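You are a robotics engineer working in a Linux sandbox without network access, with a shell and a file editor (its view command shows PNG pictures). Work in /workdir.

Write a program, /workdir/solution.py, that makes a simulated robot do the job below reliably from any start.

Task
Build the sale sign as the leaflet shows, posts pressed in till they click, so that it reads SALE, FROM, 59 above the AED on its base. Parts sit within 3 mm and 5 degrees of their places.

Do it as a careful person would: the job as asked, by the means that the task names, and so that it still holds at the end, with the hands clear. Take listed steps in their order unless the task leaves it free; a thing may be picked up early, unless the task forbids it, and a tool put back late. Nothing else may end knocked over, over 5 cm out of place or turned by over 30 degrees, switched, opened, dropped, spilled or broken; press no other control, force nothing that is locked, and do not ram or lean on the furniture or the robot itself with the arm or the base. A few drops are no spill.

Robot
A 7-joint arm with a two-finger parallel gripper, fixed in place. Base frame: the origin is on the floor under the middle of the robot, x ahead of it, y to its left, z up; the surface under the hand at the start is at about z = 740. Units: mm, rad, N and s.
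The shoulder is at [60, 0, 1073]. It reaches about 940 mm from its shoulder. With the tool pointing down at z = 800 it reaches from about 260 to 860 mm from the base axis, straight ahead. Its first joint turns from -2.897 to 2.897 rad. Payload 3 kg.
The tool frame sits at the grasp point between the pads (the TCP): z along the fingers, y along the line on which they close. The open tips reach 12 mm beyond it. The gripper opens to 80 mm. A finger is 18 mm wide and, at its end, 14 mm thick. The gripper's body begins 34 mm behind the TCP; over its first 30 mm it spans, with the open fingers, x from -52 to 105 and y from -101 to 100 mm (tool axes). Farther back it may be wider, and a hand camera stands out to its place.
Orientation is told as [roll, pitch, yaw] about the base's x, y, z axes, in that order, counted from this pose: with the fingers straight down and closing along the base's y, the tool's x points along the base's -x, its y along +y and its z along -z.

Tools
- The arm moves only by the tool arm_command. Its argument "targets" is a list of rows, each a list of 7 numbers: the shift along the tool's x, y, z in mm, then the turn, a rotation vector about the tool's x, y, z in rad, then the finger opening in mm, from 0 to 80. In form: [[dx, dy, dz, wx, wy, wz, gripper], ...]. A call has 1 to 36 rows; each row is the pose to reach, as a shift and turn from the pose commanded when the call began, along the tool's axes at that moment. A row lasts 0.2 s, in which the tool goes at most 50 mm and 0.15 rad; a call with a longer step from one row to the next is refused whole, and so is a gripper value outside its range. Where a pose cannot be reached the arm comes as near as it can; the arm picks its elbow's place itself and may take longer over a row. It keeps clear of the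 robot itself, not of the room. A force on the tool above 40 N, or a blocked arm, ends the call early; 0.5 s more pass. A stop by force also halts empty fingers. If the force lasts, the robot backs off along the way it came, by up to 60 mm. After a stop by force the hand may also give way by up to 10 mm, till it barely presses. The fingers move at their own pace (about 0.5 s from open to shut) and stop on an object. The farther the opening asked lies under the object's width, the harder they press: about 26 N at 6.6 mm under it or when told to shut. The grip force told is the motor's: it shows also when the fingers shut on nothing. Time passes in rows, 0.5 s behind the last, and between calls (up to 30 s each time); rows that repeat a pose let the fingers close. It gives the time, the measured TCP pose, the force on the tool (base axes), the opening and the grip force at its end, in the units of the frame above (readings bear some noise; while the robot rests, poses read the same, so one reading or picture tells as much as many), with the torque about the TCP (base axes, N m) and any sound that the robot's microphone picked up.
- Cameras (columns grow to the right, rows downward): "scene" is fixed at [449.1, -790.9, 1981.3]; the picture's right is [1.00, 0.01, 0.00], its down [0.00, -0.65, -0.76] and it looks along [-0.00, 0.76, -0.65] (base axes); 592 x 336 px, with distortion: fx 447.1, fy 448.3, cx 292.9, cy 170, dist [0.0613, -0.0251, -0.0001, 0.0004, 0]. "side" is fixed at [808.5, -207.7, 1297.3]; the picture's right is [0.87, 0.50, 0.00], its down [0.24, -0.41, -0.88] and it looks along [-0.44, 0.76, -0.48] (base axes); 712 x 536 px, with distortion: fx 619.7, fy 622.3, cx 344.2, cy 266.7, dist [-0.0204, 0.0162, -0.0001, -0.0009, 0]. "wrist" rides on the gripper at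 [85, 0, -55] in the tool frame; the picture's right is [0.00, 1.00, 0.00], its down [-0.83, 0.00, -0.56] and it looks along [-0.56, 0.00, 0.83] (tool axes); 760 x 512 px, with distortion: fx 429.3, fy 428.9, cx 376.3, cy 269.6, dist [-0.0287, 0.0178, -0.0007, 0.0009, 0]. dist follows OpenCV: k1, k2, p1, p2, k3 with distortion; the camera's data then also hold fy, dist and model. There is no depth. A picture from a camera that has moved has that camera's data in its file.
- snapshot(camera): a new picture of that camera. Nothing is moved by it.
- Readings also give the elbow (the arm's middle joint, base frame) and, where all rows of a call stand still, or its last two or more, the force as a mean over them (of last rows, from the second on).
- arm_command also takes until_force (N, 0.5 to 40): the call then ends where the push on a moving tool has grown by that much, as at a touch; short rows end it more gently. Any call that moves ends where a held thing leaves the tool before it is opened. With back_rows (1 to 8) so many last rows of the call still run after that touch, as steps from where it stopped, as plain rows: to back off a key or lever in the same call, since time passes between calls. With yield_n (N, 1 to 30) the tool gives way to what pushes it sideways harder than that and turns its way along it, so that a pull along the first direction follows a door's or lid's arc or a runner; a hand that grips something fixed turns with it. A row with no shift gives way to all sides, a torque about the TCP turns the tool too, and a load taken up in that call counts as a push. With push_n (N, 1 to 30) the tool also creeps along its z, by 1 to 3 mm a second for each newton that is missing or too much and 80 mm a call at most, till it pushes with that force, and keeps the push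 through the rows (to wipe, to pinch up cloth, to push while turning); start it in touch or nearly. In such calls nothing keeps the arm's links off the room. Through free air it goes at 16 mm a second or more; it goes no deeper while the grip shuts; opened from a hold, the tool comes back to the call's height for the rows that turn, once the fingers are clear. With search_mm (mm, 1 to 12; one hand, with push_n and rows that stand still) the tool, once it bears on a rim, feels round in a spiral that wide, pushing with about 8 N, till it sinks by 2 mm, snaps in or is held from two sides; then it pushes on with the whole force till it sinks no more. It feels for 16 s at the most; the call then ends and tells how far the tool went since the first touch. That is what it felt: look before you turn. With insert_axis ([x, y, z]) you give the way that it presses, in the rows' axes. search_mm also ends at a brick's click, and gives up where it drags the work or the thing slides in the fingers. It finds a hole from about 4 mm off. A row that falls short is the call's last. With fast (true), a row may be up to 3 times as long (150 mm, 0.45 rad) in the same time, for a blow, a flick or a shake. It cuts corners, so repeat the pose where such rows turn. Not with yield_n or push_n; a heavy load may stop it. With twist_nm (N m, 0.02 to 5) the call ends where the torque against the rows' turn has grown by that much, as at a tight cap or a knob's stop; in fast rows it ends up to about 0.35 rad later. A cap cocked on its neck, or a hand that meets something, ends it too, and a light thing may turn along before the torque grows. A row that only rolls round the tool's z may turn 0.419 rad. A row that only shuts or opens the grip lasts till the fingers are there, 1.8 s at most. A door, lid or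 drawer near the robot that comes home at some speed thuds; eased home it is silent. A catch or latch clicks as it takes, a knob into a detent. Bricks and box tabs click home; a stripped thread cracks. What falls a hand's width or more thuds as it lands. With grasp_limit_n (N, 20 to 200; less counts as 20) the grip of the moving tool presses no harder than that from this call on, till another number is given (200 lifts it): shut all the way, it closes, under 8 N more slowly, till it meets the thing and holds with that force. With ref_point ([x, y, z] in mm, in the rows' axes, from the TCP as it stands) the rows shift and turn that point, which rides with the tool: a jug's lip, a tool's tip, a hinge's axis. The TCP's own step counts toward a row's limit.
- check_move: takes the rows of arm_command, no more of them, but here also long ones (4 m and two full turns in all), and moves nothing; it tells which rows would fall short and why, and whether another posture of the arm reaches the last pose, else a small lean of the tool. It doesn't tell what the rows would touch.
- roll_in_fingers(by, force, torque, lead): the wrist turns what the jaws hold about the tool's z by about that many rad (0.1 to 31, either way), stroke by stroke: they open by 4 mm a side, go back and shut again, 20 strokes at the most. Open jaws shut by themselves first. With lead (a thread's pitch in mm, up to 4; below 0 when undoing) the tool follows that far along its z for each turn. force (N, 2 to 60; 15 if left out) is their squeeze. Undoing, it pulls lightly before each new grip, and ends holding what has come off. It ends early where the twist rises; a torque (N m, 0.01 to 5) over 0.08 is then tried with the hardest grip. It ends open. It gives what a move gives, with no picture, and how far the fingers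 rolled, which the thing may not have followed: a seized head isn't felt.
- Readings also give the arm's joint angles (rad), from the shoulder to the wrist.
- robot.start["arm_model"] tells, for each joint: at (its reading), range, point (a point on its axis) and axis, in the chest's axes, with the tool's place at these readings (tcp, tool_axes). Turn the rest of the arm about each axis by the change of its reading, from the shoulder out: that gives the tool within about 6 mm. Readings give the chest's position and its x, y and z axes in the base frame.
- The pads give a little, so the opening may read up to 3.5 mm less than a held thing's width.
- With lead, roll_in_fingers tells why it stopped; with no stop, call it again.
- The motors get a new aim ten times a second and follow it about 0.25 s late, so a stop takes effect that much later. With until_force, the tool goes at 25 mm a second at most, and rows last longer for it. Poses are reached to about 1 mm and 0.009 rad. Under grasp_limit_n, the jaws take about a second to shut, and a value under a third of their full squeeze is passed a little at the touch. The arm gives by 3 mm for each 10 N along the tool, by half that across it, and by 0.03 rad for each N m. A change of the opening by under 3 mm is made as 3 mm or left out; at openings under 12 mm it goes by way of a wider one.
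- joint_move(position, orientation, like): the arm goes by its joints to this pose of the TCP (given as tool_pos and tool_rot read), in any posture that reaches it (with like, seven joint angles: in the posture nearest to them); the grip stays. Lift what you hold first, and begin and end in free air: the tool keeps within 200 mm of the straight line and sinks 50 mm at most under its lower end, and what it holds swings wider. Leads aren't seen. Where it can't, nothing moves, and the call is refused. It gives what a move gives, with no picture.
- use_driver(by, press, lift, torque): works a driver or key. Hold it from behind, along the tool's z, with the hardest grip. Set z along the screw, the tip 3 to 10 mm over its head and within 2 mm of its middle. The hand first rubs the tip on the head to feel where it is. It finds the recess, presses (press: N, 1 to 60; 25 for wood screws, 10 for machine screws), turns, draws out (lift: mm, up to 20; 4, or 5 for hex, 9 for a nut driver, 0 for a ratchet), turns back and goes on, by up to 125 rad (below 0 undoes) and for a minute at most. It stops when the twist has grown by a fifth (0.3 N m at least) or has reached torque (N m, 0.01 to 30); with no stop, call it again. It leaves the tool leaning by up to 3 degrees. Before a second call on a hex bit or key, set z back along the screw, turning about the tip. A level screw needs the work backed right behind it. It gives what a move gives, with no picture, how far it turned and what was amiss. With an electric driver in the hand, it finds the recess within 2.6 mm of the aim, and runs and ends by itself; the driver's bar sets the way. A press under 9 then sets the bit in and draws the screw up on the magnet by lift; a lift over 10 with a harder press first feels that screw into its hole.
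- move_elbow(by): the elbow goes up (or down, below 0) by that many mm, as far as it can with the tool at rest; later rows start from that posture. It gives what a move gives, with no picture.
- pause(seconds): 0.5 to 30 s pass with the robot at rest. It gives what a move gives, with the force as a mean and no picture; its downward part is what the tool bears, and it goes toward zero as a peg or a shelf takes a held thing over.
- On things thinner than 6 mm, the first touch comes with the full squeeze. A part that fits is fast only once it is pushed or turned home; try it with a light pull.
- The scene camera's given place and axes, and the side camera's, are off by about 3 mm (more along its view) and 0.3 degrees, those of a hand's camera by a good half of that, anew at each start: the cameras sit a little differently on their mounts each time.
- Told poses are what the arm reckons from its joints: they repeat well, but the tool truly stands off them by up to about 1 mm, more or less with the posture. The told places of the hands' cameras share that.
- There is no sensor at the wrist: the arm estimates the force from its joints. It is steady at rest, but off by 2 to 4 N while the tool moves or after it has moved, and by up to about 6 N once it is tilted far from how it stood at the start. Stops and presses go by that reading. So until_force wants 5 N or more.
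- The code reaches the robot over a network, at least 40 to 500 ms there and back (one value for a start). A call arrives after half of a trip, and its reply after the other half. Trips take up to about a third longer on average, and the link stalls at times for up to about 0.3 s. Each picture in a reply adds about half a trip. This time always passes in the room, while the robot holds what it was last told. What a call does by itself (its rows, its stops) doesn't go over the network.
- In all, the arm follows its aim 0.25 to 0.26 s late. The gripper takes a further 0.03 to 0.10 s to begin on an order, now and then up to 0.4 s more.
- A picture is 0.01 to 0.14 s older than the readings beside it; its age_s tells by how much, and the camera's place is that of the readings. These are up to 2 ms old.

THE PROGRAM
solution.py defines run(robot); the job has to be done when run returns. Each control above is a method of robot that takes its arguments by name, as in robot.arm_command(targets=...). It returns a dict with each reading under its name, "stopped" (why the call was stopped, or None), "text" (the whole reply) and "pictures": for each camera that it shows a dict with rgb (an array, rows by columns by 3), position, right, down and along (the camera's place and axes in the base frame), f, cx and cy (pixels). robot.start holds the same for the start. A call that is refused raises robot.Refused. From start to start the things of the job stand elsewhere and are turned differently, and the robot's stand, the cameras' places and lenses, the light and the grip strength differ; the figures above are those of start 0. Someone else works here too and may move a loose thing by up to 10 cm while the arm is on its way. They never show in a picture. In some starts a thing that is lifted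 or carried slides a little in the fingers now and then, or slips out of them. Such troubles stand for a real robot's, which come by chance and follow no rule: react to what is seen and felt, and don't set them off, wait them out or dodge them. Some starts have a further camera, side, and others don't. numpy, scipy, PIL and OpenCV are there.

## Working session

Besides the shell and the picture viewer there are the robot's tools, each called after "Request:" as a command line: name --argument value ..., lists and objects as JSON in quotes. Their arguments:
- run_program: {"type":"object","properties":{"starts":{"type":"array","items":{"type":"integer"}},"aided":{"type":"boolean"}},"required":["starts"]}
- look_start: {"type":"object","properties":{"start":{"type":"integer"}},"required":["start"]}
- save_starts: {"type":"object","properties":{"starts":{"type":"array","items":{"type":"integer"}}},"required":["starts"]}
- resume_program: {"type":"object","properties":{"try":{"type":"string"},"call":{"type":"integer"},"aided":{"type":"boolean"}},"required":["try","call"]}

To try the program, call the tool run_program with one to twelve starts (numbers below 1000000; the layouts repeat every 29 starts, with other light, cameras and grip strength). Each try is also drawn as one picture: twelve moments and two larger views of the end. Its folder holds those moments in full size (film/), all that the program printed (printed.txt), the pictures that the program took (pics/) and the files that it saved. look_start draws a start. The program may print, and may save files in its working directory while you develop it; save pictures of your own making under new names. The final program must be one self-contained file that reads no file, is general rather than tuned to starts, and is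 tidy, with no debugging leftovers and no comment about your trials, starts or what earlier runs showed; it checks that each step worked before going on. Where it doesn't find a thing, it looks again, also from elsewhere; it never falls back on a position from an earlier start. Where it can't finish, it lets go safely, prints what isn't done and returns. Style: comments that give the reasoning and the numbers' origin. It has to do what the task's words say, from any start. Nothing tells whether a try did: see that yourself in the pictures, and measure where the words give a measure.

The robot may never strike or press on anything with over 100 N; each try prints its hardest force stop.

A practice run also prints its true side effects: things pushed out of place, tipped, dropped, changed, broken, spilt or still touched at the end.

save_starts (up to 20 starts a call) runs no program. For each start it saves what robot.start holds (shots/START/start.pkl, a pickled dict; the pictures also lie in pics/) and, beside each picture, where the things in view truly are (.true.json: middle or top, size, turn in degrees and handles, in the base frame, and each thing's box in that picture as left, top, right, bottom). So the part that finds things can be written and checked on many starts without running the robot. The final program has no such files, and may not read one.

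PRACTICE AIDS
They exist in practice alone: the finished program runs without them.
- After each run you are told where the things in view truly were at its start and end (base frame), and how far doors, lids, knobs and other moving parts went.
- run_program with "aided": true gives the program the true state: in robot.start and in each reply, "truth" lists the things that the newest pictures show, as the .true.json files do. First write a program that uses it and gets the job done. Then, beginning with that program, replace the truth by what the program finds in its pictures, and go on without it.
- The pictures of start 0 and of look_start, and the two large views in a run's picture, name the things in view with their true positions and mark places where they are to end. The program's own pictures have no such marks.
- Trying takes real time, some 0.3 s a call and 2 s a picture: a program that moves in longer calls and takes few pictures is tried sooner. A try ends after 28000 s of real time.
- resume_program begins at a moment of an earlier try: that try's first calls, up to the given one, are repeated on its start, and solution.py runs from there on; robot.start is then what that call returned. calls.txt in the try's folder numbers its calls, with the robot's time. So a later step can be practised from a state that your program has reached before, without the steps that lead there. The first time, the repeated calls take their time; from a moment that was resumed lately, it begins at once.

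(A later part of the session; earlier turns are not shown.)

```bash
cd /workdir; mkdir -p v; python3 -c "
import pickle,json,glob,os
import numpy as np,cv2
for part,rng in enumerate([range(0,12),range(12,24),range(24,36)]):
    ims=[]
    for s in rng:
        d=pickle.load(open(f'shots/{s}/start.pkl','rb'))
        im=d['pictures']['scene']['rgb'][:,:,::-1].copy()
        cv2.putText(im,str(s),(5,20),0,0.7,(0,255,255),2)
        ims.append(im)
    cv2.imwrite(f'v/scene{part}.png',np.vstack([np.hstack(ims[i:i+3]) for i in range(0,12,3)]))
for s in range(40):
    d=pickle.load(open(f'shots/{s}/start.pkl','rb'))
    th={}
    for f in glob.glob(f'shots/{s}/pics/*.true.json'):
        for t in json.load(open(f))['things']:
            th[t['name']]=t
    print(s,list(d['pictures']),d['tool_pos'],d['pictures']['scene']['position'],[ (th[k]['centre'],th[k]['yaw']) for k in ['sign base','black top bar','short post','white word strip'] if k in th])
"
```

```text
0 ['scene', 'wrist', 'side'] [50.9, 427.9, 1096.8] [ 449.1 -790.9 1981.3] [([337.0, 422.0, 757.0], 48.0), ([407.0, 265.0, 748.0], -11.0), ([581.0, 383.0, 809.0], -20.0), ([337.0, 737.0, 773.0], -28.0)]
1 ['scene', 'wrist', 'side'] [260.1, 425.2, 1095.7] [ 530.3 -242.8 1444.2] [([434.0, 387.0, 757.0], -172.0), ([572.0, 537.0, 748.0], 119.0), ([699.0, 339.0, 809.0], -76.0), ([305.0, 689.0, 773.0], -13.0)]
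2 ['scene', 'wrist', 'side'] [480.0, 73.3, 1046.4] [-215.2  600.2 1633.1] [([386.0, 454.0, 757.0], -79.0), ([701.0, 601.0, 748.0], 147.0), ([660.0, 428.0, 809.0], -74.0), ([271.0, 722.0, 773.0], -38.0)]
3 ['scene', 'wrist', 'side'] [-7.4, 417.5, 1035.2] [ 364.1 -323.2 1843.4] [([508.0, 559.0, 757.0], 42.0), ([527.0, 333.0, 748.0], -30.0), ([656.0, 471.0, 809.0], -52.0), ([312.0, 721.0, 773.0], -40.0)]
4 ['scene', 'wrist', 'side'] [170.4, 497.0, 1081.6] [ 562.5  -94.8 1642.1] [([507.0, 499.0, 757.0], 148.0), ([581.0, 177.0, 748.0], -72.0), ([683.0, 411.0, 809.0], -38.0), ([199.0, 597.0, 773.0], -17.0)]
5 ['scene', 'wrist', 'side'] [319.5, 446.0, 1094.7] [ 909.1 -162.7 1431. ] [([389.0, 493.0, 757.0], -129.0), ([576.0, 605.0, 748.0], 91.0), ([510.0, 390.0, 809.0], -72.0), ([190.0, 630.0, 773.0], -54.0)]
6 ['scene', 'wrist', 'side'] [404.3, 98.1, 1064.3] [ 589.6 -133.2 1553.8] [([369.0, 413.0, 757.0], -108.0), ([523.0, 216.0, 748.0], 64.0), ([590.0, 524.0, 809.0], -32.0), ([185.0, 692.0, 773.0], -16.0)]
7 ['scene', 'wrist', 'side'] [168.3, 454.8, 1085.1] [ 858.8 -228.7 1473.6] [([436.0, 387.0, 757.0], -127.0), ([676.0, 261.0, 748.0], -49.0), ([693.0, 367.0, 809.0], -21.0), ([343.0, 618.0, 773.0], -20.0)]
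8 ['scene', 'wrist', 'side'] [472.9, 110.0, 1023.6] [ 972.6  977.8 1513.6] [([435.0, 482.0, 757.0], 108.0), ([569.0, 591.0, 748.0], -52.0), ([624.0, 416.0, 809.0], -49.0), ([202.0, 736.0, 773.0], -34.0)]
9 ['scene', 'wrist', 'side'] [381.0, 410.1, 1051.3] [ 669.4 -311.5 1377.2] [([416.0, 340.0, 757.0], -54.0), ([530.0, 486.0, 748.0], -66.0), ([614.0, 326.0, 809.0], -35.0), ([348.0, 720.0, 773.0], -38.0)]
10 ['scene', 'wrist', 'side'] [365.5, 244.1, 1101.0] [-137.1  466.3 1685.3] [([393.0, 443.0, 757.0], -145.0), ([524.0, 278.0, 748.0], 118.0), ([616.0, 441.0, 809.0], -40.0), ([269.0, 659.0, 773.0], -61.0)]
11 ['scene', 'wrist', 'side'] [137.0, 393.1, 1085.7] [ 455.4 -317.9 1384.2] [([506.0, 512.0, 757.0], 75.0), ([544.0, 209.0, 748.0], 126.0), ([590.0, 342.0, 809.0], -33.0), ([239.0, 622.0, 773.0], -46.0)]
12 ['scene', 'wrist', 'side'] [480.2, 22.3, 1099.6] [-280.3  462.5 1486.4] [([426.0, 486.0, 757.0], 26.0), ([571.0, 123.0, 748.0], -68.0), ([565.0, 390.0, 809.0], -12.0), ([278.0, 677.0, 773.0], -63.0)]
13 ['scene', 'wrist', 'side'] [350.4, 437.0, 1036.6] [ 503.2 -233.7 1441.9] [([449.0, 393.0, 757.0], -55.0), ([732.0, 519.0, 748.0], 119.0), ([619.0, 481.0, 809.0], -63.0), ([361.0, 692.0, 773.0], -68.0)]
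14 ['scene', 'wrist', 'side'] [400.5, 273.8, 1037.6] [ 898.5 -433.9 1648.8] [([400.0, 472.0, 757.0], -127.0), ([590.0, 597.0, 748.0], 119.0), ([634.0, 326.0, 809.0], -24.0), ([280.0, 660.0, 773.0], -58.0)]
15 ['scene', 'wrist', 'side'] [430.5, 223.5, 1077.7] [-175.1  466.8 1506.3] [([529.0, 409.0, 757.0], -99.0), ([549.0, 176.0, 748.0], 18.0), ([698.0, 326.0, 809.0], -26.0), ([287.0, 529.0, 773.0], -28.0)]
16 ['scene', 'wrist', 'side'] [70.3, 466.3, 1049.1] [ 777.2  -38.4 1449.4] [([422.0, 580.0, 757.0], 45.0), ([489.0, 383.0, 748.0], 20.0), ([579.0, 544.0, 809.0], -25.0), ([111.0, 749.0, 773.0], -60.0)]
17 ['scene', 'wrist', 'side'] [174.7, 428.2, 1105.0] [ 706.6   -9.3 1585.3] [([453.0, 475.0, 757.0], 85.0), ([409.0, 208.0, 748.0], 83.0), ([676.0, 433.0, 809.0], -23.0), ([307.0, 681.0, 773.0], -37.0)]
18 ['scene', 'wrist', 'side'] [404.9, 387.1, 1022.2] [  -2.7 -731.8 1675. ] [([714.0, -7.0, 757.0], -55.0), ([520.0, -224.0, 748.0], -134.0), ([799.0, -208.0, 809.0], -86.0), ([650.0, 305.0, 773.0], -87.0)]
19 ['scene', 'wrist', 'side'] [179.1, 394.8, 1053.3] [ 945.2  -24.3 1371.7] [([517.0, 633.0, 757.0], -45.0), ([380.0, 482.0, 748.0], 157.0), ([672.0, 449.0, 809.0], -73.0), ([207.0, 725.0, 773.0], -43.0)]
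20 ['scene', 'wrist', 'side'] [471.2, -9.1, 1084.0] [ 656.6 -347.1 1953.4] [([359.0, 343.0, 757.0], 22.0), ([542.0, 527.0, 748.0], -28.0), ([583.0, 266.0, 809.0], -76.0), ([314.0, 642.0, 773.0], -49.0)]
21 ['scene', 'wrist', 'side'] [287.1, 414.7, 1130.9] [ 764.3  -65.7 1516.4] [([523.0, 538.0, 757.0], -117.0), ([517.0, 233.0, 748.0], 176.0), ([648.0, 382.0, 809.0], -54.0), ([348.0, 727.0, 773.0], -60.0)]
22 ['scene', 'wrist', 'side'] [254.0, 453.5, 1044.8] [ 815.8  -36.1 1441.4] [([482.0, 580.0, 757.0], -164.0), ([463.0, 212.0, 748.0], -87.0), ([616.0, 471.0, 809.0], -58.0), ([130.0, 701.0, 773.0], -17.0)]
23 ['scene', 'wrist', 'side'] [203.1, 493.0, 1123.1] [ 472.7 -100.1 1686.4] [([362.0, 433.0, 757.0], -34.0), ([477.0, 65.0, 748.0], 100.0), ([618.0, 361.0, 809.0], -49.0), ([181.0, 653.0, 773.0], -79.0)]
24 ['scene', 'wrist', 'side'] [366.2, 363.9, 1033.2] [ 710.4 -107.5 1458.6] [([477.0, 515.0, 757.0], 121.0), ([612.0, 568.0, 748.0], 136.0), ([575.0, 336.0, 809.0], -9.0), ([275.0, 703.0, 773.0], -63.0)]
25 ['scene', 'wrist', 'side'] [552.5, 73.2, 1118.3] [  42.2  785.2 1521.1] [([466.0, 259.0, 757.0], -11.0), ([507.0, 62.0, 748.0], -83.0), ([701.0, 147.0, 809.0], -93.0), ([505.0, 485.0, 773.0], -74.0)]
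26 ['scene', 'wrist', 'side'] [358.8, 400.9, 1064.1] [ 378.4 -119.4 1569.3] [([404.0, 596.0, 757.0], -135.0), ([397.0, 247.0, 748.0], -73.0), ([605.0, 399.0, 809.0], -59.0), ([133.0, 653.0, 773.0], -72.0)]
27 ['scene', 'wrist', 'side'] [395.5, 135.0, 1086.0] [ 619.6  -25.2 1557.8] [([360.0, 483.0, 757.0], -153.0), ([472.0, 340.0, 748.0], -146.0), ([636.0, 466.0, 809.0], -55.0), ([204.0, 739.0, 773.0], -65.0)]
28 ['scene', 'wrist', 'side'] [333.6, 449.7, 1069.4] [ 848.4 -206.2 1363.8] [([450.0, 408.0, 757.0], 36.0), ([548.0, 157.0, 748.0], -180.0), ([583.0, 346.0, 809.0], -42.0), ([348.0, 600.0, 773.0], -41.0)]
29 ['scene', 'wrist', 'side'] [319.3, 459.9, 1110.1] [ 652.4 -195.3 1450.7] [([337.0, 422.0, 757.0], 48.0), ([407.0, 265.0, 748.0], -11.0), ([581.0, 383.0, 809.0], -20.0), ([337.0, 737.0, 773.0], -28.0)]
30 ['scene', 'wrist', 'side'] [507.9, 197.5, 1064.5] [-119.5  580.2 1606.1] [([435.0, 387.0, 757.0], -172.0), ([572.0, 537.0, 748.0], 119.0), ([699.0, 339.0, 809.0], -76.0), ([306.0, 689.0, 773.0], -13.0)]
31 ['scene', 'wrist', 'side'] [218.0, 375.5, 1041.9] [ 570.3 -572.8 1580.5] [([386.0, 454.0, 757.0], -79.0), ([701.0, 601.0, 748.0], 147.0), ([660.0, 428.0, 809.0], -74.0), ([271.0, 722.0, 773.0], -38.0)]
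32 ['scene', 'wrist', 'side'] [386.8, 136.9, 1100.8] [-148.9  584.9 1597.4] [([508.0, 559.0, 757.0], 42.0), ([527.0, 333.0, 748.0], -30.0), ([656.0, 471.0, 809.0], -52.0), ([312.0, 721.0, 773.0], -40.0)]
33 ['scene', 'wrist', 'side'] [47.6, 382.3, 1035.8] [ 768.4 -251.7 1379.8] [([507.0, 499.0, 757.0], 148.0), ([581.0, 177.0, 748.0], -72.0), ([683.0, 411.0, 809.0], -38.0), ([199.0, 597.0, 773.0], -17.0)]
34 ['scene', 'wrist', 'side'] [131.7, 459.4, 1036.7] [ 610.9  -53.8 1705.1] [([389.0, 493.0, 757.0], -129.0), ([576.0, 605.0, 748.0], 91.0), ([510.0, 390.0, 809.0], -72.0), ([190.0, 630.0, 773.0], -54.0)]
35 ['scene', 'wrist', 'side'] [148.2, 380.2, 1074.5] [ 478.4 -549.  1632.2] [([369.0, 413.0, 757.0], -108.0), ([523.0, 216.0, 748.0], 64.0), ([590.0, 524.0, 809.0], -32.0), ([185.0, 692.0, 773.0], -16.0)]
36 ['scene', 'wrist', 'side'] [124.5, 497.1, 1085.3] [ 469.6 -139.4 1688.3] [([436.0, 387.0, 757.0], -127.0), ([676.0, 261.0, 748.0], -49.0), ([693.0, 367.0, 809.0], -21.0), ([343.0, 618.0, 773.0], -20.0)]
37 ['scene', 'wrist', 'side'] [-17.3, 477.9, 1060.7] [ 507.8 -211.5 1359.1] [([435.0, 482.0, 757.0], 108.0), ([569.0, 591.0, 748.0], -52.0), ([624.0, 416.0, 809.0], -49.0), ([202.0, 736.0, 773.0], -34.0)]
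38 ['scene', 'wrist', 'side'] [393.5, 44.0, 1121.8] [ 585.3 -196.9 1564.4] [([416.0, 340.0, 757.0], -54.0), ([530.0, 486.0, 748.0], -66.0), ([614.0, 326.0, 809.0], -35.0), ([348.0, 720.0, 773.0], -38.0)]
39 ['scene', 'wrist', 'side'] [349.9, 436.9, 1059.4] [ 878.8 -500.9 1636.4] [([393.0, 442.0, 757.0], -145.0), ([524.0, 278.0, 748.0], 118.0), ([616.0, 440.0, 809.0], -40.0), ([269.0, 658.0, 773.0], -61.0)]
```

View /workdir/v/scene0.png

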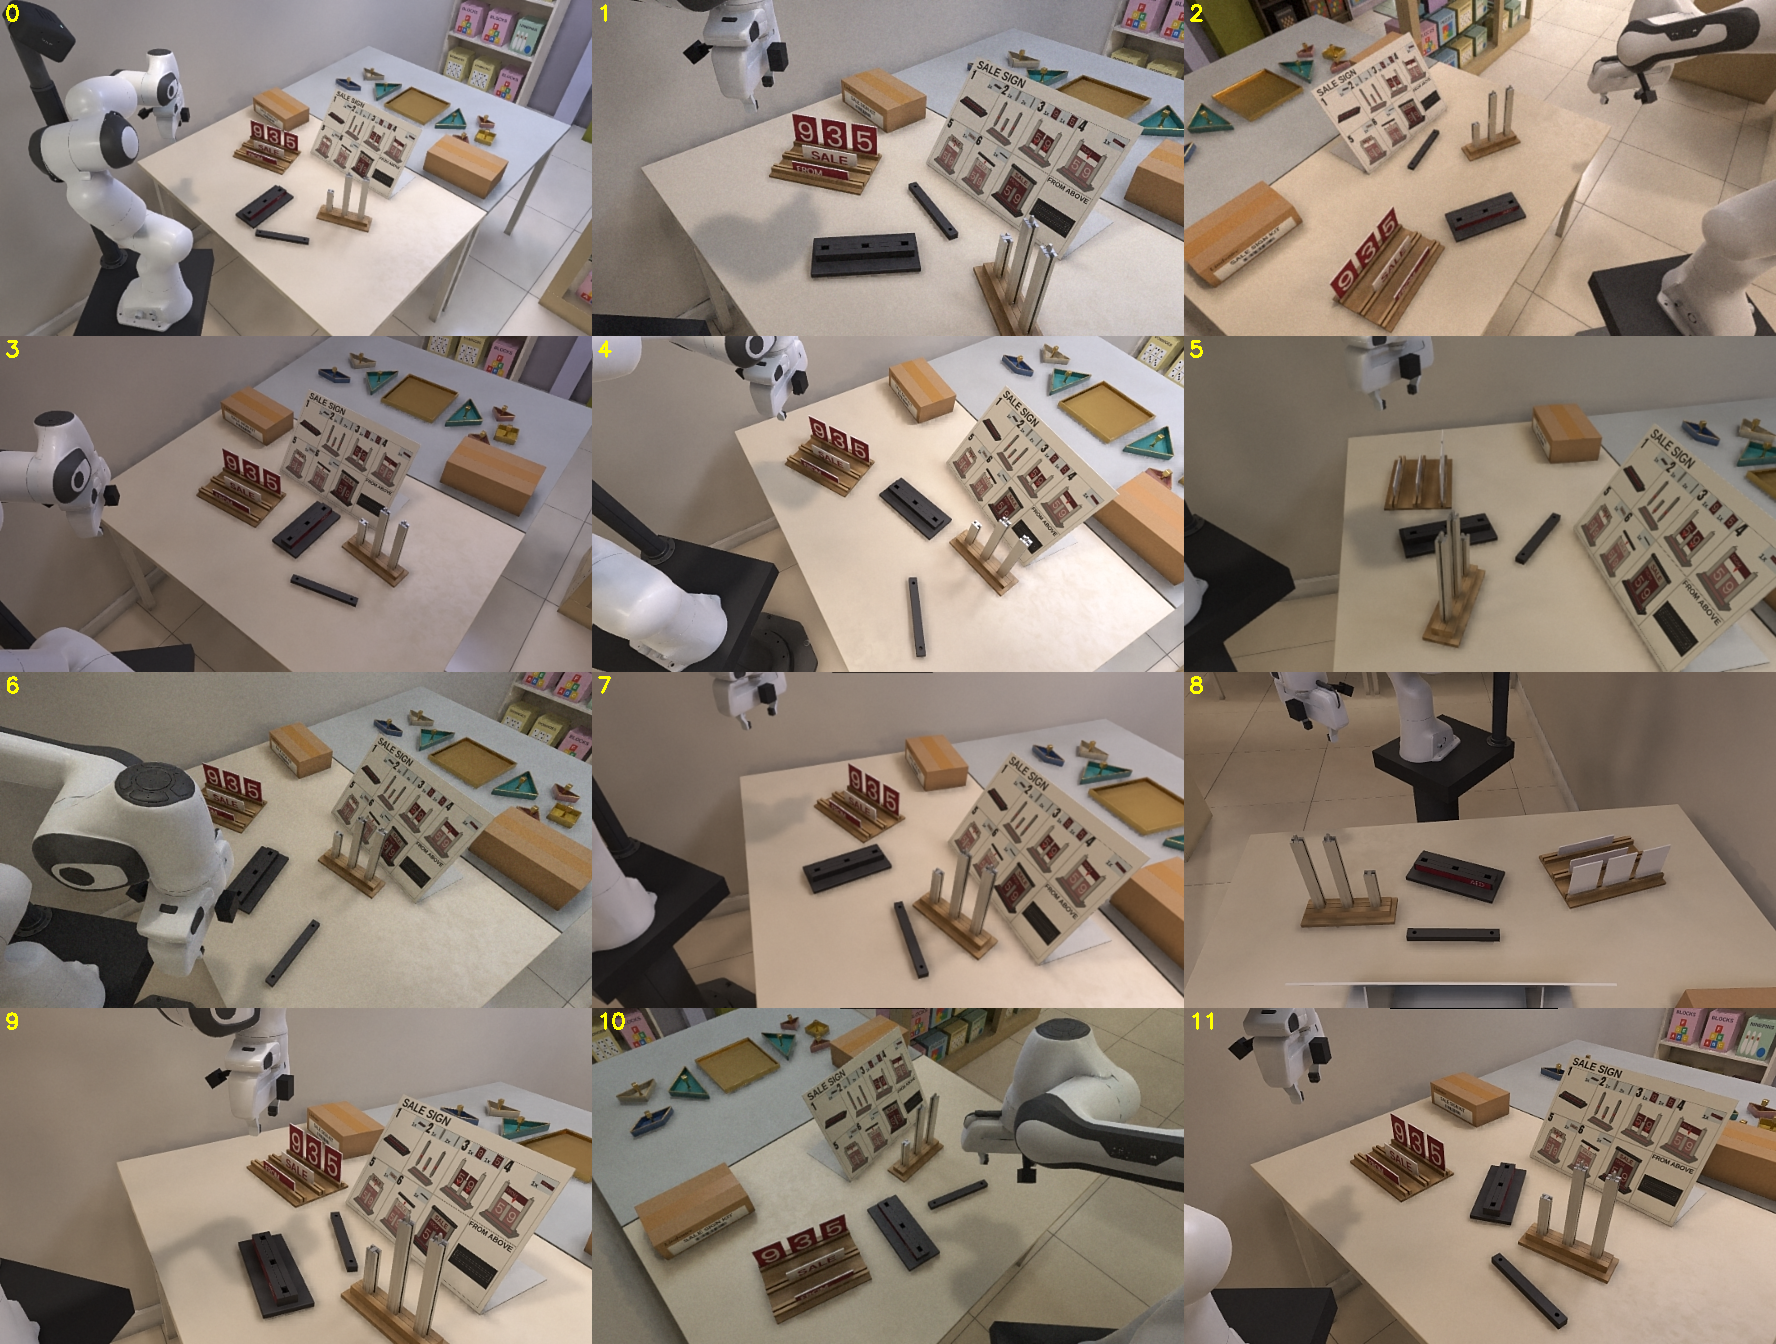

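```bash
cd /workdir; cat > lib0.py <<'EOF'
import numpy as np, cv2
from scipy.spatial.transform import Rotation as Rot
R0=np.diag([-1.,1,-1])
def rot_of(rpy): return Rot.from_euler('xyz',rpy).as_matrix()@R0
def rpy_of(R): return Rot.from_matrix(R@R0).as_euler('xyz').tolist()
def down(yaw,pitch=0): return rot_of([0,pitch,yaw])
def truth(r,name):
    return [t for t in r['truth'] if t['name']==name] if isinstance(r['truth'],list) else [t for t in r['truth']['things'] if t['name']==name]
EOF
cat lib0.py > solution.py; cat >> solution.py <<'EOF'
def run(robot):
    print(robot.start['truth'])
    def view(target,yaw,pitch,dist):
        R=down(yaw,pitch)
        along=R@np.array([-0.56,0,0.83]); cam=np.array(target)-along*dist
        p=cam-R@np.array([85,0,-55.])
        try:
            r=robot.joint_move(position=p.tolist(),orientation=rpy_of(R))
        except robot.Refused as e:
            print('refused',e); return
        print(r['text'])
        r=robot.snapshot(camera='wrist')
        print(r.keys(), r['text'])
    c=np.array([721,567,880.]); y=np.radians(47)
    ex=np.array([np.sin(y),-np.cos(y),0])
    view(c,y,-0.5,380)
    view(c+ex*100+[10,10,40],y,-0.5,260)
    view(c-ex*100+[10,10,40],y,-0.5,260)
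    view([416,340,774],np.radians(36),0,330)
    view([416,340,774],np.radians(36),0,180)
    view([416,340,774],np.radians(36),0.59,200)
    view([416,340,774],np.radians(-54),0,220)
    view([530,486,756],np.radians(24),0.3,260)
    view([348,720,790],np.radians(52),0,280)
    view([348,720,790],np.radians(-38),0,280)
    view([348,720,1000],np.radians(52),0,200)
    view([685,275,974],np.radians(55),0,200)
    view([685,275,974],np.radians(55),0.59,130)
    view([685,275,974],np.radians(-35),0,170)
    view([660,290,940],np.radians(55),-0.3,280)
EOF
```

```text
(no output)
```

Request:
run_program --starts '[9]' --aided true

```text
start 9: the program ran to its end; ended at 40 s after 29 calls; force stops 0; side effects: none; picture: runs/003_start9/film.png
truly, at the start (base frame, mm): sign base middle [416.0, 340.0, 757.0], turned -54.0 degrees; number nine card middle [313.0, 830.0, 798.0], turned -38.0 degrees; number five card middle [447.0, 726.0, 798.0], turned -38.0 degrees; red word strip middle [312.0, 673.0, 768.0], turned -38.0 degrees; white word strip middle [348.0, 720.0, 773.0], turned -38.0 degrees; black top bar middle [530.0, 486.0, 748.0], turned -66.0 degrees; long post middle [663.0, 291.0, 862.0], turned -35.0 degrees; short post middle [614.0, 326.0, 809.0], turned -35.0 degrees; long post middle [711.0, 256.0, 862.0], turned -35.0 degrees; post holder middle [663.0, 291.0, 754.0], turned -35.0 degrees; sale sign leaflet middle [721.0, 567.0, 873.0], turned -43.0 degrees; card rack middle [342.0, 728.0, 751.0], turned -38.0 degrees; number three card middle [380.0, 778.0, 798.0], turned -38.0 degrees
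truly, at the end (base frame, mm): sign base middle [416.0, 340.0, 757.0], turned -54.0 degrees; number nine card middle [313.0, 830.0, 798.0], turned -38.0 degrees; number five card middle [447.0, 726.0, 798.0], turned -38.0 degrees; red word strip middle [312.0, 673.0, 768.0], turned -38.0 degrees; white word strip middle [348.0, 720.0, 773.0], turned -38.0 degrees; black top bar middle [530.0, 486.0, 748.0], turned -66.0 degrees; long post middle [663.0, 291.0, 862.0], turned -35.0 degrees; short post middle [614.0, 326.0, 809.0], turned -35.0 degrees; long post middle [711.0, 256.0, 862.0], turned -35.0 degrees; post holder middle [663.0, 291.0, 754.0], turned -35.0 degrees
: 0.0
joint angles: [1.044, 0.602, 0.223, 1.487, -0.143, 1.073, 0.393]
elbow: [167.0, 220.8, 1288.0]
chest position: [-0.2, 0.1, 1072.9]
chest axes: [[1.0, 0.0004, 0.0], [-0.0004, 1.0, 0.0], [0.0, 0.0, 1.0]]
dict_keys(['stopped', 'text', 'taken', 'truth', 'pictures']) taken
time_s: 25.5
tool_pos: [291.6, 764.8, 966.9]
tool_rot: [0.0, -0.002, -0.666]
contact_force: [1.0, -1.5, 0.0]
torque: [0.06, 0.13, -0.25]
opening: 80.0
finger_force: 0.1
joint angles: [1.463, 1.197, -0.641, 0.522, 0.59, 1.517, 1.827]
elbow: [143.1, 311.1, 1127.0]
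chest position: [-0.1, 0.1, 1072.9]
chest axes: [[1.0, 0.0001, 0.0], [-0.0001, 1.0, 0.0], [0.0, 0.0, 1.0]]
dict_keys(['stopped', 'text', 'taken', 'truth', 'pictures']) taken
time_s: 28.6
tool_pos: [331.8, 698.8, 1110.9]
tool_rot: [0.0, 0.002, 0.91]
contact_force: [-0.4, -0.4, -0.9]
torque: [-0.05, 0.09, -0.27]
opening: 80.0
finger_force: 0.0
joint angles: [1.1, 0.759, 0.195, 0.848, -0.133, 1.546, 0.339]
elbow: [171.1, 252.9, 1247.1]
chest position: [-0.1, 0.0, 1072.9]
chest axes: [[1.0, 0.0, 0.0], [0.0, 1.0, 0.0001], [0.0, -0.0001, 1.0]]
dict_keys(['stopped', 'text', 'taken', 'truth', 'pictures']) taken
time_s: 31.9
tool_pos: [669.1, 253.8, 1084.4]
tool_rot: [-0.001, -0.003, 0.958]
contact_force: [-0.4, -1.6, 0.2]
torque: [0.05, -0.01, -0.28]
opening: 80.0
finger_force: 0.1
joint angles: [0.279, 0.339, 0.136, 1.581, -0.047, 1.22, -0.536]
elbow: [231.9, 60.9, 1343.9]
chest position: [-0.1, 0.1, 1072.9]
chest axes: [[1.0, 0.0, 0.0], [0.0, 1.0, 0.0], [0.0, 0.0, 1.0]]
dict_keys(['stopped', 'text', 'taken', 'truth', 'pictures']) taken
refused it found no way there; nothing moved
time_s: 35.9
tool_pos: [676.3, 280.6, 1060.6]
tool_rot: [0.002, -0.002, -0.613]
contact_force: [-1.5, -0.4, -0.5]
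torque: [-0.09, -0.05, -0.37]
opening: 80.0
finger_force: 0.0
joint angles: [0.897, 0.469, -0.585, 1.529, 0.269, 1.22, 0.885]
elbow: [222.9, 132.0, 1324.1]
chest position: [-0.1, 0.2, 1072.9]
chest axes: [[1.0, 0.0, 0.0], [0.0, 1.0, 0.0], [0.0, 0.0, 1.0]]
dict_keys(['stopped', 'text', 'taken', 'truth', 'pictures']) taken
time_s: 39.3
tool_pos: [590.3, 190.6, 1088.5]
tool_rot: [-0.003, -0.299, 0.96]
contact_force: [1.2, 0.3, -1.4]
torque: [-0.08, 0.11, -0.37]
opening: 80.0
finger_force: 0.1
joint angles: [0.503, -0.08, -0.192, 2.189, 0.227, 0.803, -0.789]
elbow: [116.1, 12.9, 1394.1]
chest position: [-0.1, 0.1, 1072.9]
chest axes: [[1.0, 0.0, 0.0], [0.0, 1.0, 0.0], [0.0, 0.0, 1.0]]
dict_keys(['stopped', 'text', 'taken', 'truth', 'pictures']) taken
```

```bash
cd /workdir; ls -R runs/003_start9 | head -80; head -c 2500 runs/003_start9/printed.txt; cat runs/003_start9/calls.txt | cut -c1-200
```

```text
runs/003_start9:
calls.txt
film
film.png
pics
printed.txt
solution.py

runs/003_start9/film:
00_0s.png
01_7s.png
02_7s.png
03_12s.png
04_18s.png
05_18s.png
06_26s.png
07_26s.png
08_32s.png
09_39s.png
10_39s.png
11_40s.png

runs/003_start9/pics:
000_scene.json
000_scene.png
000_side.json
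000_side.png
000_wrist.json
000_wrist.png
002_wrist.json
002_wrist.png
004_wrist.json
004_wrist.png
007_wrist.json
007_wrist.png
009_wrist.json
009_wrist.png
012_wrist.json
012_wrist.png
014_wrist.json
014_wrist.png
017_wrist.json
017_wrist.png
019_wrist.json
019_wrist.png
021_wrist.json
021_wrist.png
024_wrist.json
024_wrist.png
026_wrist.json
026_wrist.png
029_wrist.json
029_wrist.png
032_wrist.json
032_wrist.png
035_wrist.json
035_wrist.png
[{'name': 'sign base', 'centre': [416.0, 340.0, 757.0], 'size': [220.0, 100.0, 34.0], 'yaw': -54.0, 'tilt': 0, 'foot_top_z': [740.0, 774.0]}, {'name': 'number nine card', 'centre': [313.0, 830.0, 798.0], 'size': [70.0, 3.0, 100.0], 'yaw': -38.0, 'tilt': 0, 'foot_top_z': [748.0, 848.0]}, {'name': 'number five card', 'centre': [447.0, 726.0, 798.0], 'size': [70.0, 3.0, 100.0], 'yaw': -38.0, 'tilt': 0, 'foot_top_z': [748.0, 848.0]}, {'name': 'red word strip', 'centre': [312.0, 673.0, 768.0], 'size': [152.0, 3.0, 40.0], 'yaw': -38.0, 'tilt': 0, 'foot_top_z': [748.0, 788.0]}, {'name': 'white word strip', 'centre': [348.0, 720.0, 773.0], 'size': [152.0, 3.0, 50.0], 'yaw': -38.0, 'tilt': 0, 'foot_top_z': [748.0, 798.0]}, {'name': 'black top bar', 'centre': [530.0, 486.0, 748.0], 'size': [196.0, 22.0, 16.0], 'yaw': -66.0, 'tilt': 0, 'foot_top_z': [740.0, 756.0]}, {'name': 'long post', 'centre': [663.0, 291.0, 862.0], 'size': [22.0, 16.0, 223.0], 'yaw': -35.0, 'tilt': 0, 'foot_top_z': [751.0, 974.0]}, {'name': 'short post', 'centre': [614.0, 326.0, 809.0], 'size': [22.0, 16.0, 116.0], 'yaw': -35.0, 'tilt': 0, 'foot_top_z': [751.0, 867.0]}, {'name': 'long post', 'centre': [711.0, 256.0, 862.0], 'size': [22.0, 16.0, 223.0], 'yaw': -35.0, 'tilt': 0, 'foot_top_z': [751.0, 974.0]}, {'name': 'post holder', 'centre': [663.0, 291.0, 754.0], 'size':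 [200.0, 70.0, 29.0], 'yaw': -35.0, 'tilt': 0, 'foot_top_z': [740.0, 769.0]}, {'name': 'sale sign leaflet', 'centre': [721.0, 567.0, 873.0], 'size': [420.0, 193.0, 265.0], 'yaw': -43.0, 'tilt': 0, 'foot_top_z': [740.0, 1005.0]}, {'name': 'card rack', 'centre': [342.0, 728.0, 751.0], 'size': [250.0, 175.0, 22.0], 'yaw': -38.0, 'tilt': 0, 'foot_top_z': [740.0, 762.0]}, {'name': 'number three card', 'centre': [380.0, 778.0, 798.0], 'size': [70.0, 3.0, 100.0], 'yaw': -38.0, 'tilt': 0, 'foot_top_z': [748.0, 848.0]}]
time_s: 2.4
tool_pos: [559.2, 393.4, 1047.9]
tool_rot: [-0.002, -0.503, 0.825]
contact_force: [-2.2, 0.2, 0.6]
torque: [-0.15, -0.08, -0.2]
opening: 80.0
finger_force: 0.0
joint angles: [0.302, 0.117, 0.368, 2.178, 0.106, 0.361, -0.258]
elbow: [159.0, 61.9, 1377.9]
chest position: [-0.1, 0.1, 1072.9]
chest axes: [[1.0, -0.0001, 0.0], [0.0001, 1.0, 0.0], [0.0, 0.0, 1.0]]
dict_keys(['stopped', 'text', 'taken', 'truth', 'pictures']) taken
time_s: 4.5
tool_pos: [715.2, 413.0, 1032.6]
tool_rot: [-0.002, -0.497, 0.824]
contact_force: [-0.4, -0.3, -2.3]
torque: [0.11, 0.02, -0.25]
opening: 80.0
finger_force: 0.1
joint angles: [0.1 2.4 s joint_move
2 2.5 s snapshot
3 4.5 s joint_move
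4 4.7 s snapshot
5 7.0 s joint_move
6 7.2 s snapshot
7 10.4 s joint_move
8 10.6 s snapshot
9 12.4 s joint_move
10 12.6 s snapshot
11 14.8 s joint_move
12 15.0 s snapshot
13 17.9 s joint_move
14 18.1 s snapshot
15 20.9 s joint_move
16 21.0 s snapshot
17 22.4 s joint_move
18 22.6 s snapshot
19 25.5 s joint_move
20 25.7 s snapshot
21 28.6 s joint_move
22 28.8 s snapshot
23 31.9 s joint_move
24 32.1 s snapshot
25 35.9 s joint_move
26 36.1 s snapshot
27 39.3 s joint_move
28 39.5 s snapshot
```

View /workdir/runs/003_start9/film.png

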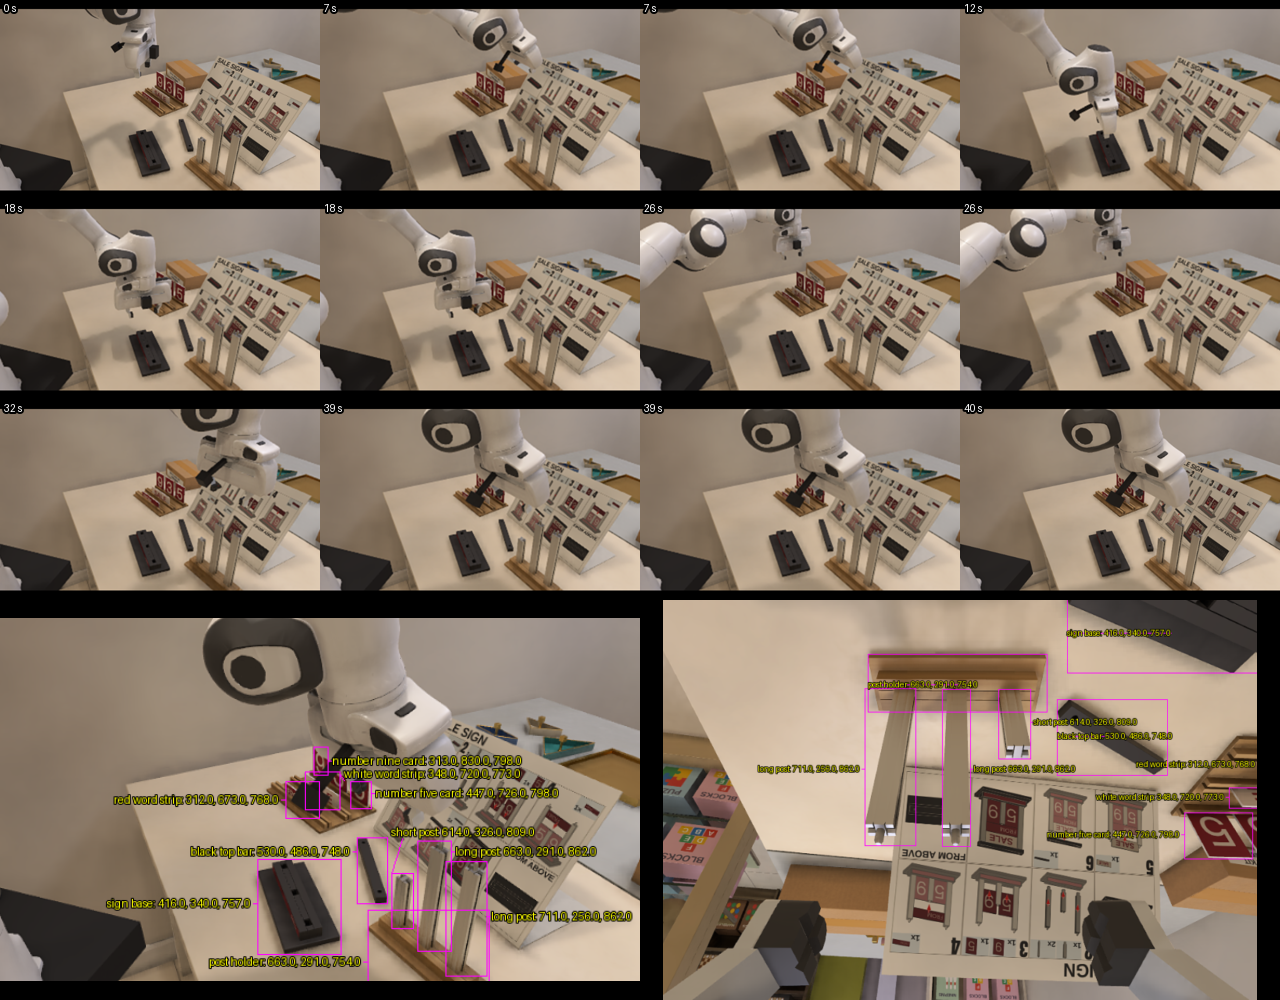

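```bash
cd /workdir; python3 -c "
import cv2,numpy as np
P='runs/003_start9/pics/'
def L(n,s=2): return cv2.resize(cv2.imread(P+f'{n:03d}_wrist.png')[::-1,::-1],None,fx=s,fy=s,interpolation=cv2.INTER_CUBIC)
for n in [2,4,7,9,12,14,17,19,21,24,26,29,32,35]: cv2.imwrite(f'v/a{n}.png',L(n))
"
```

```text
(no output)
```

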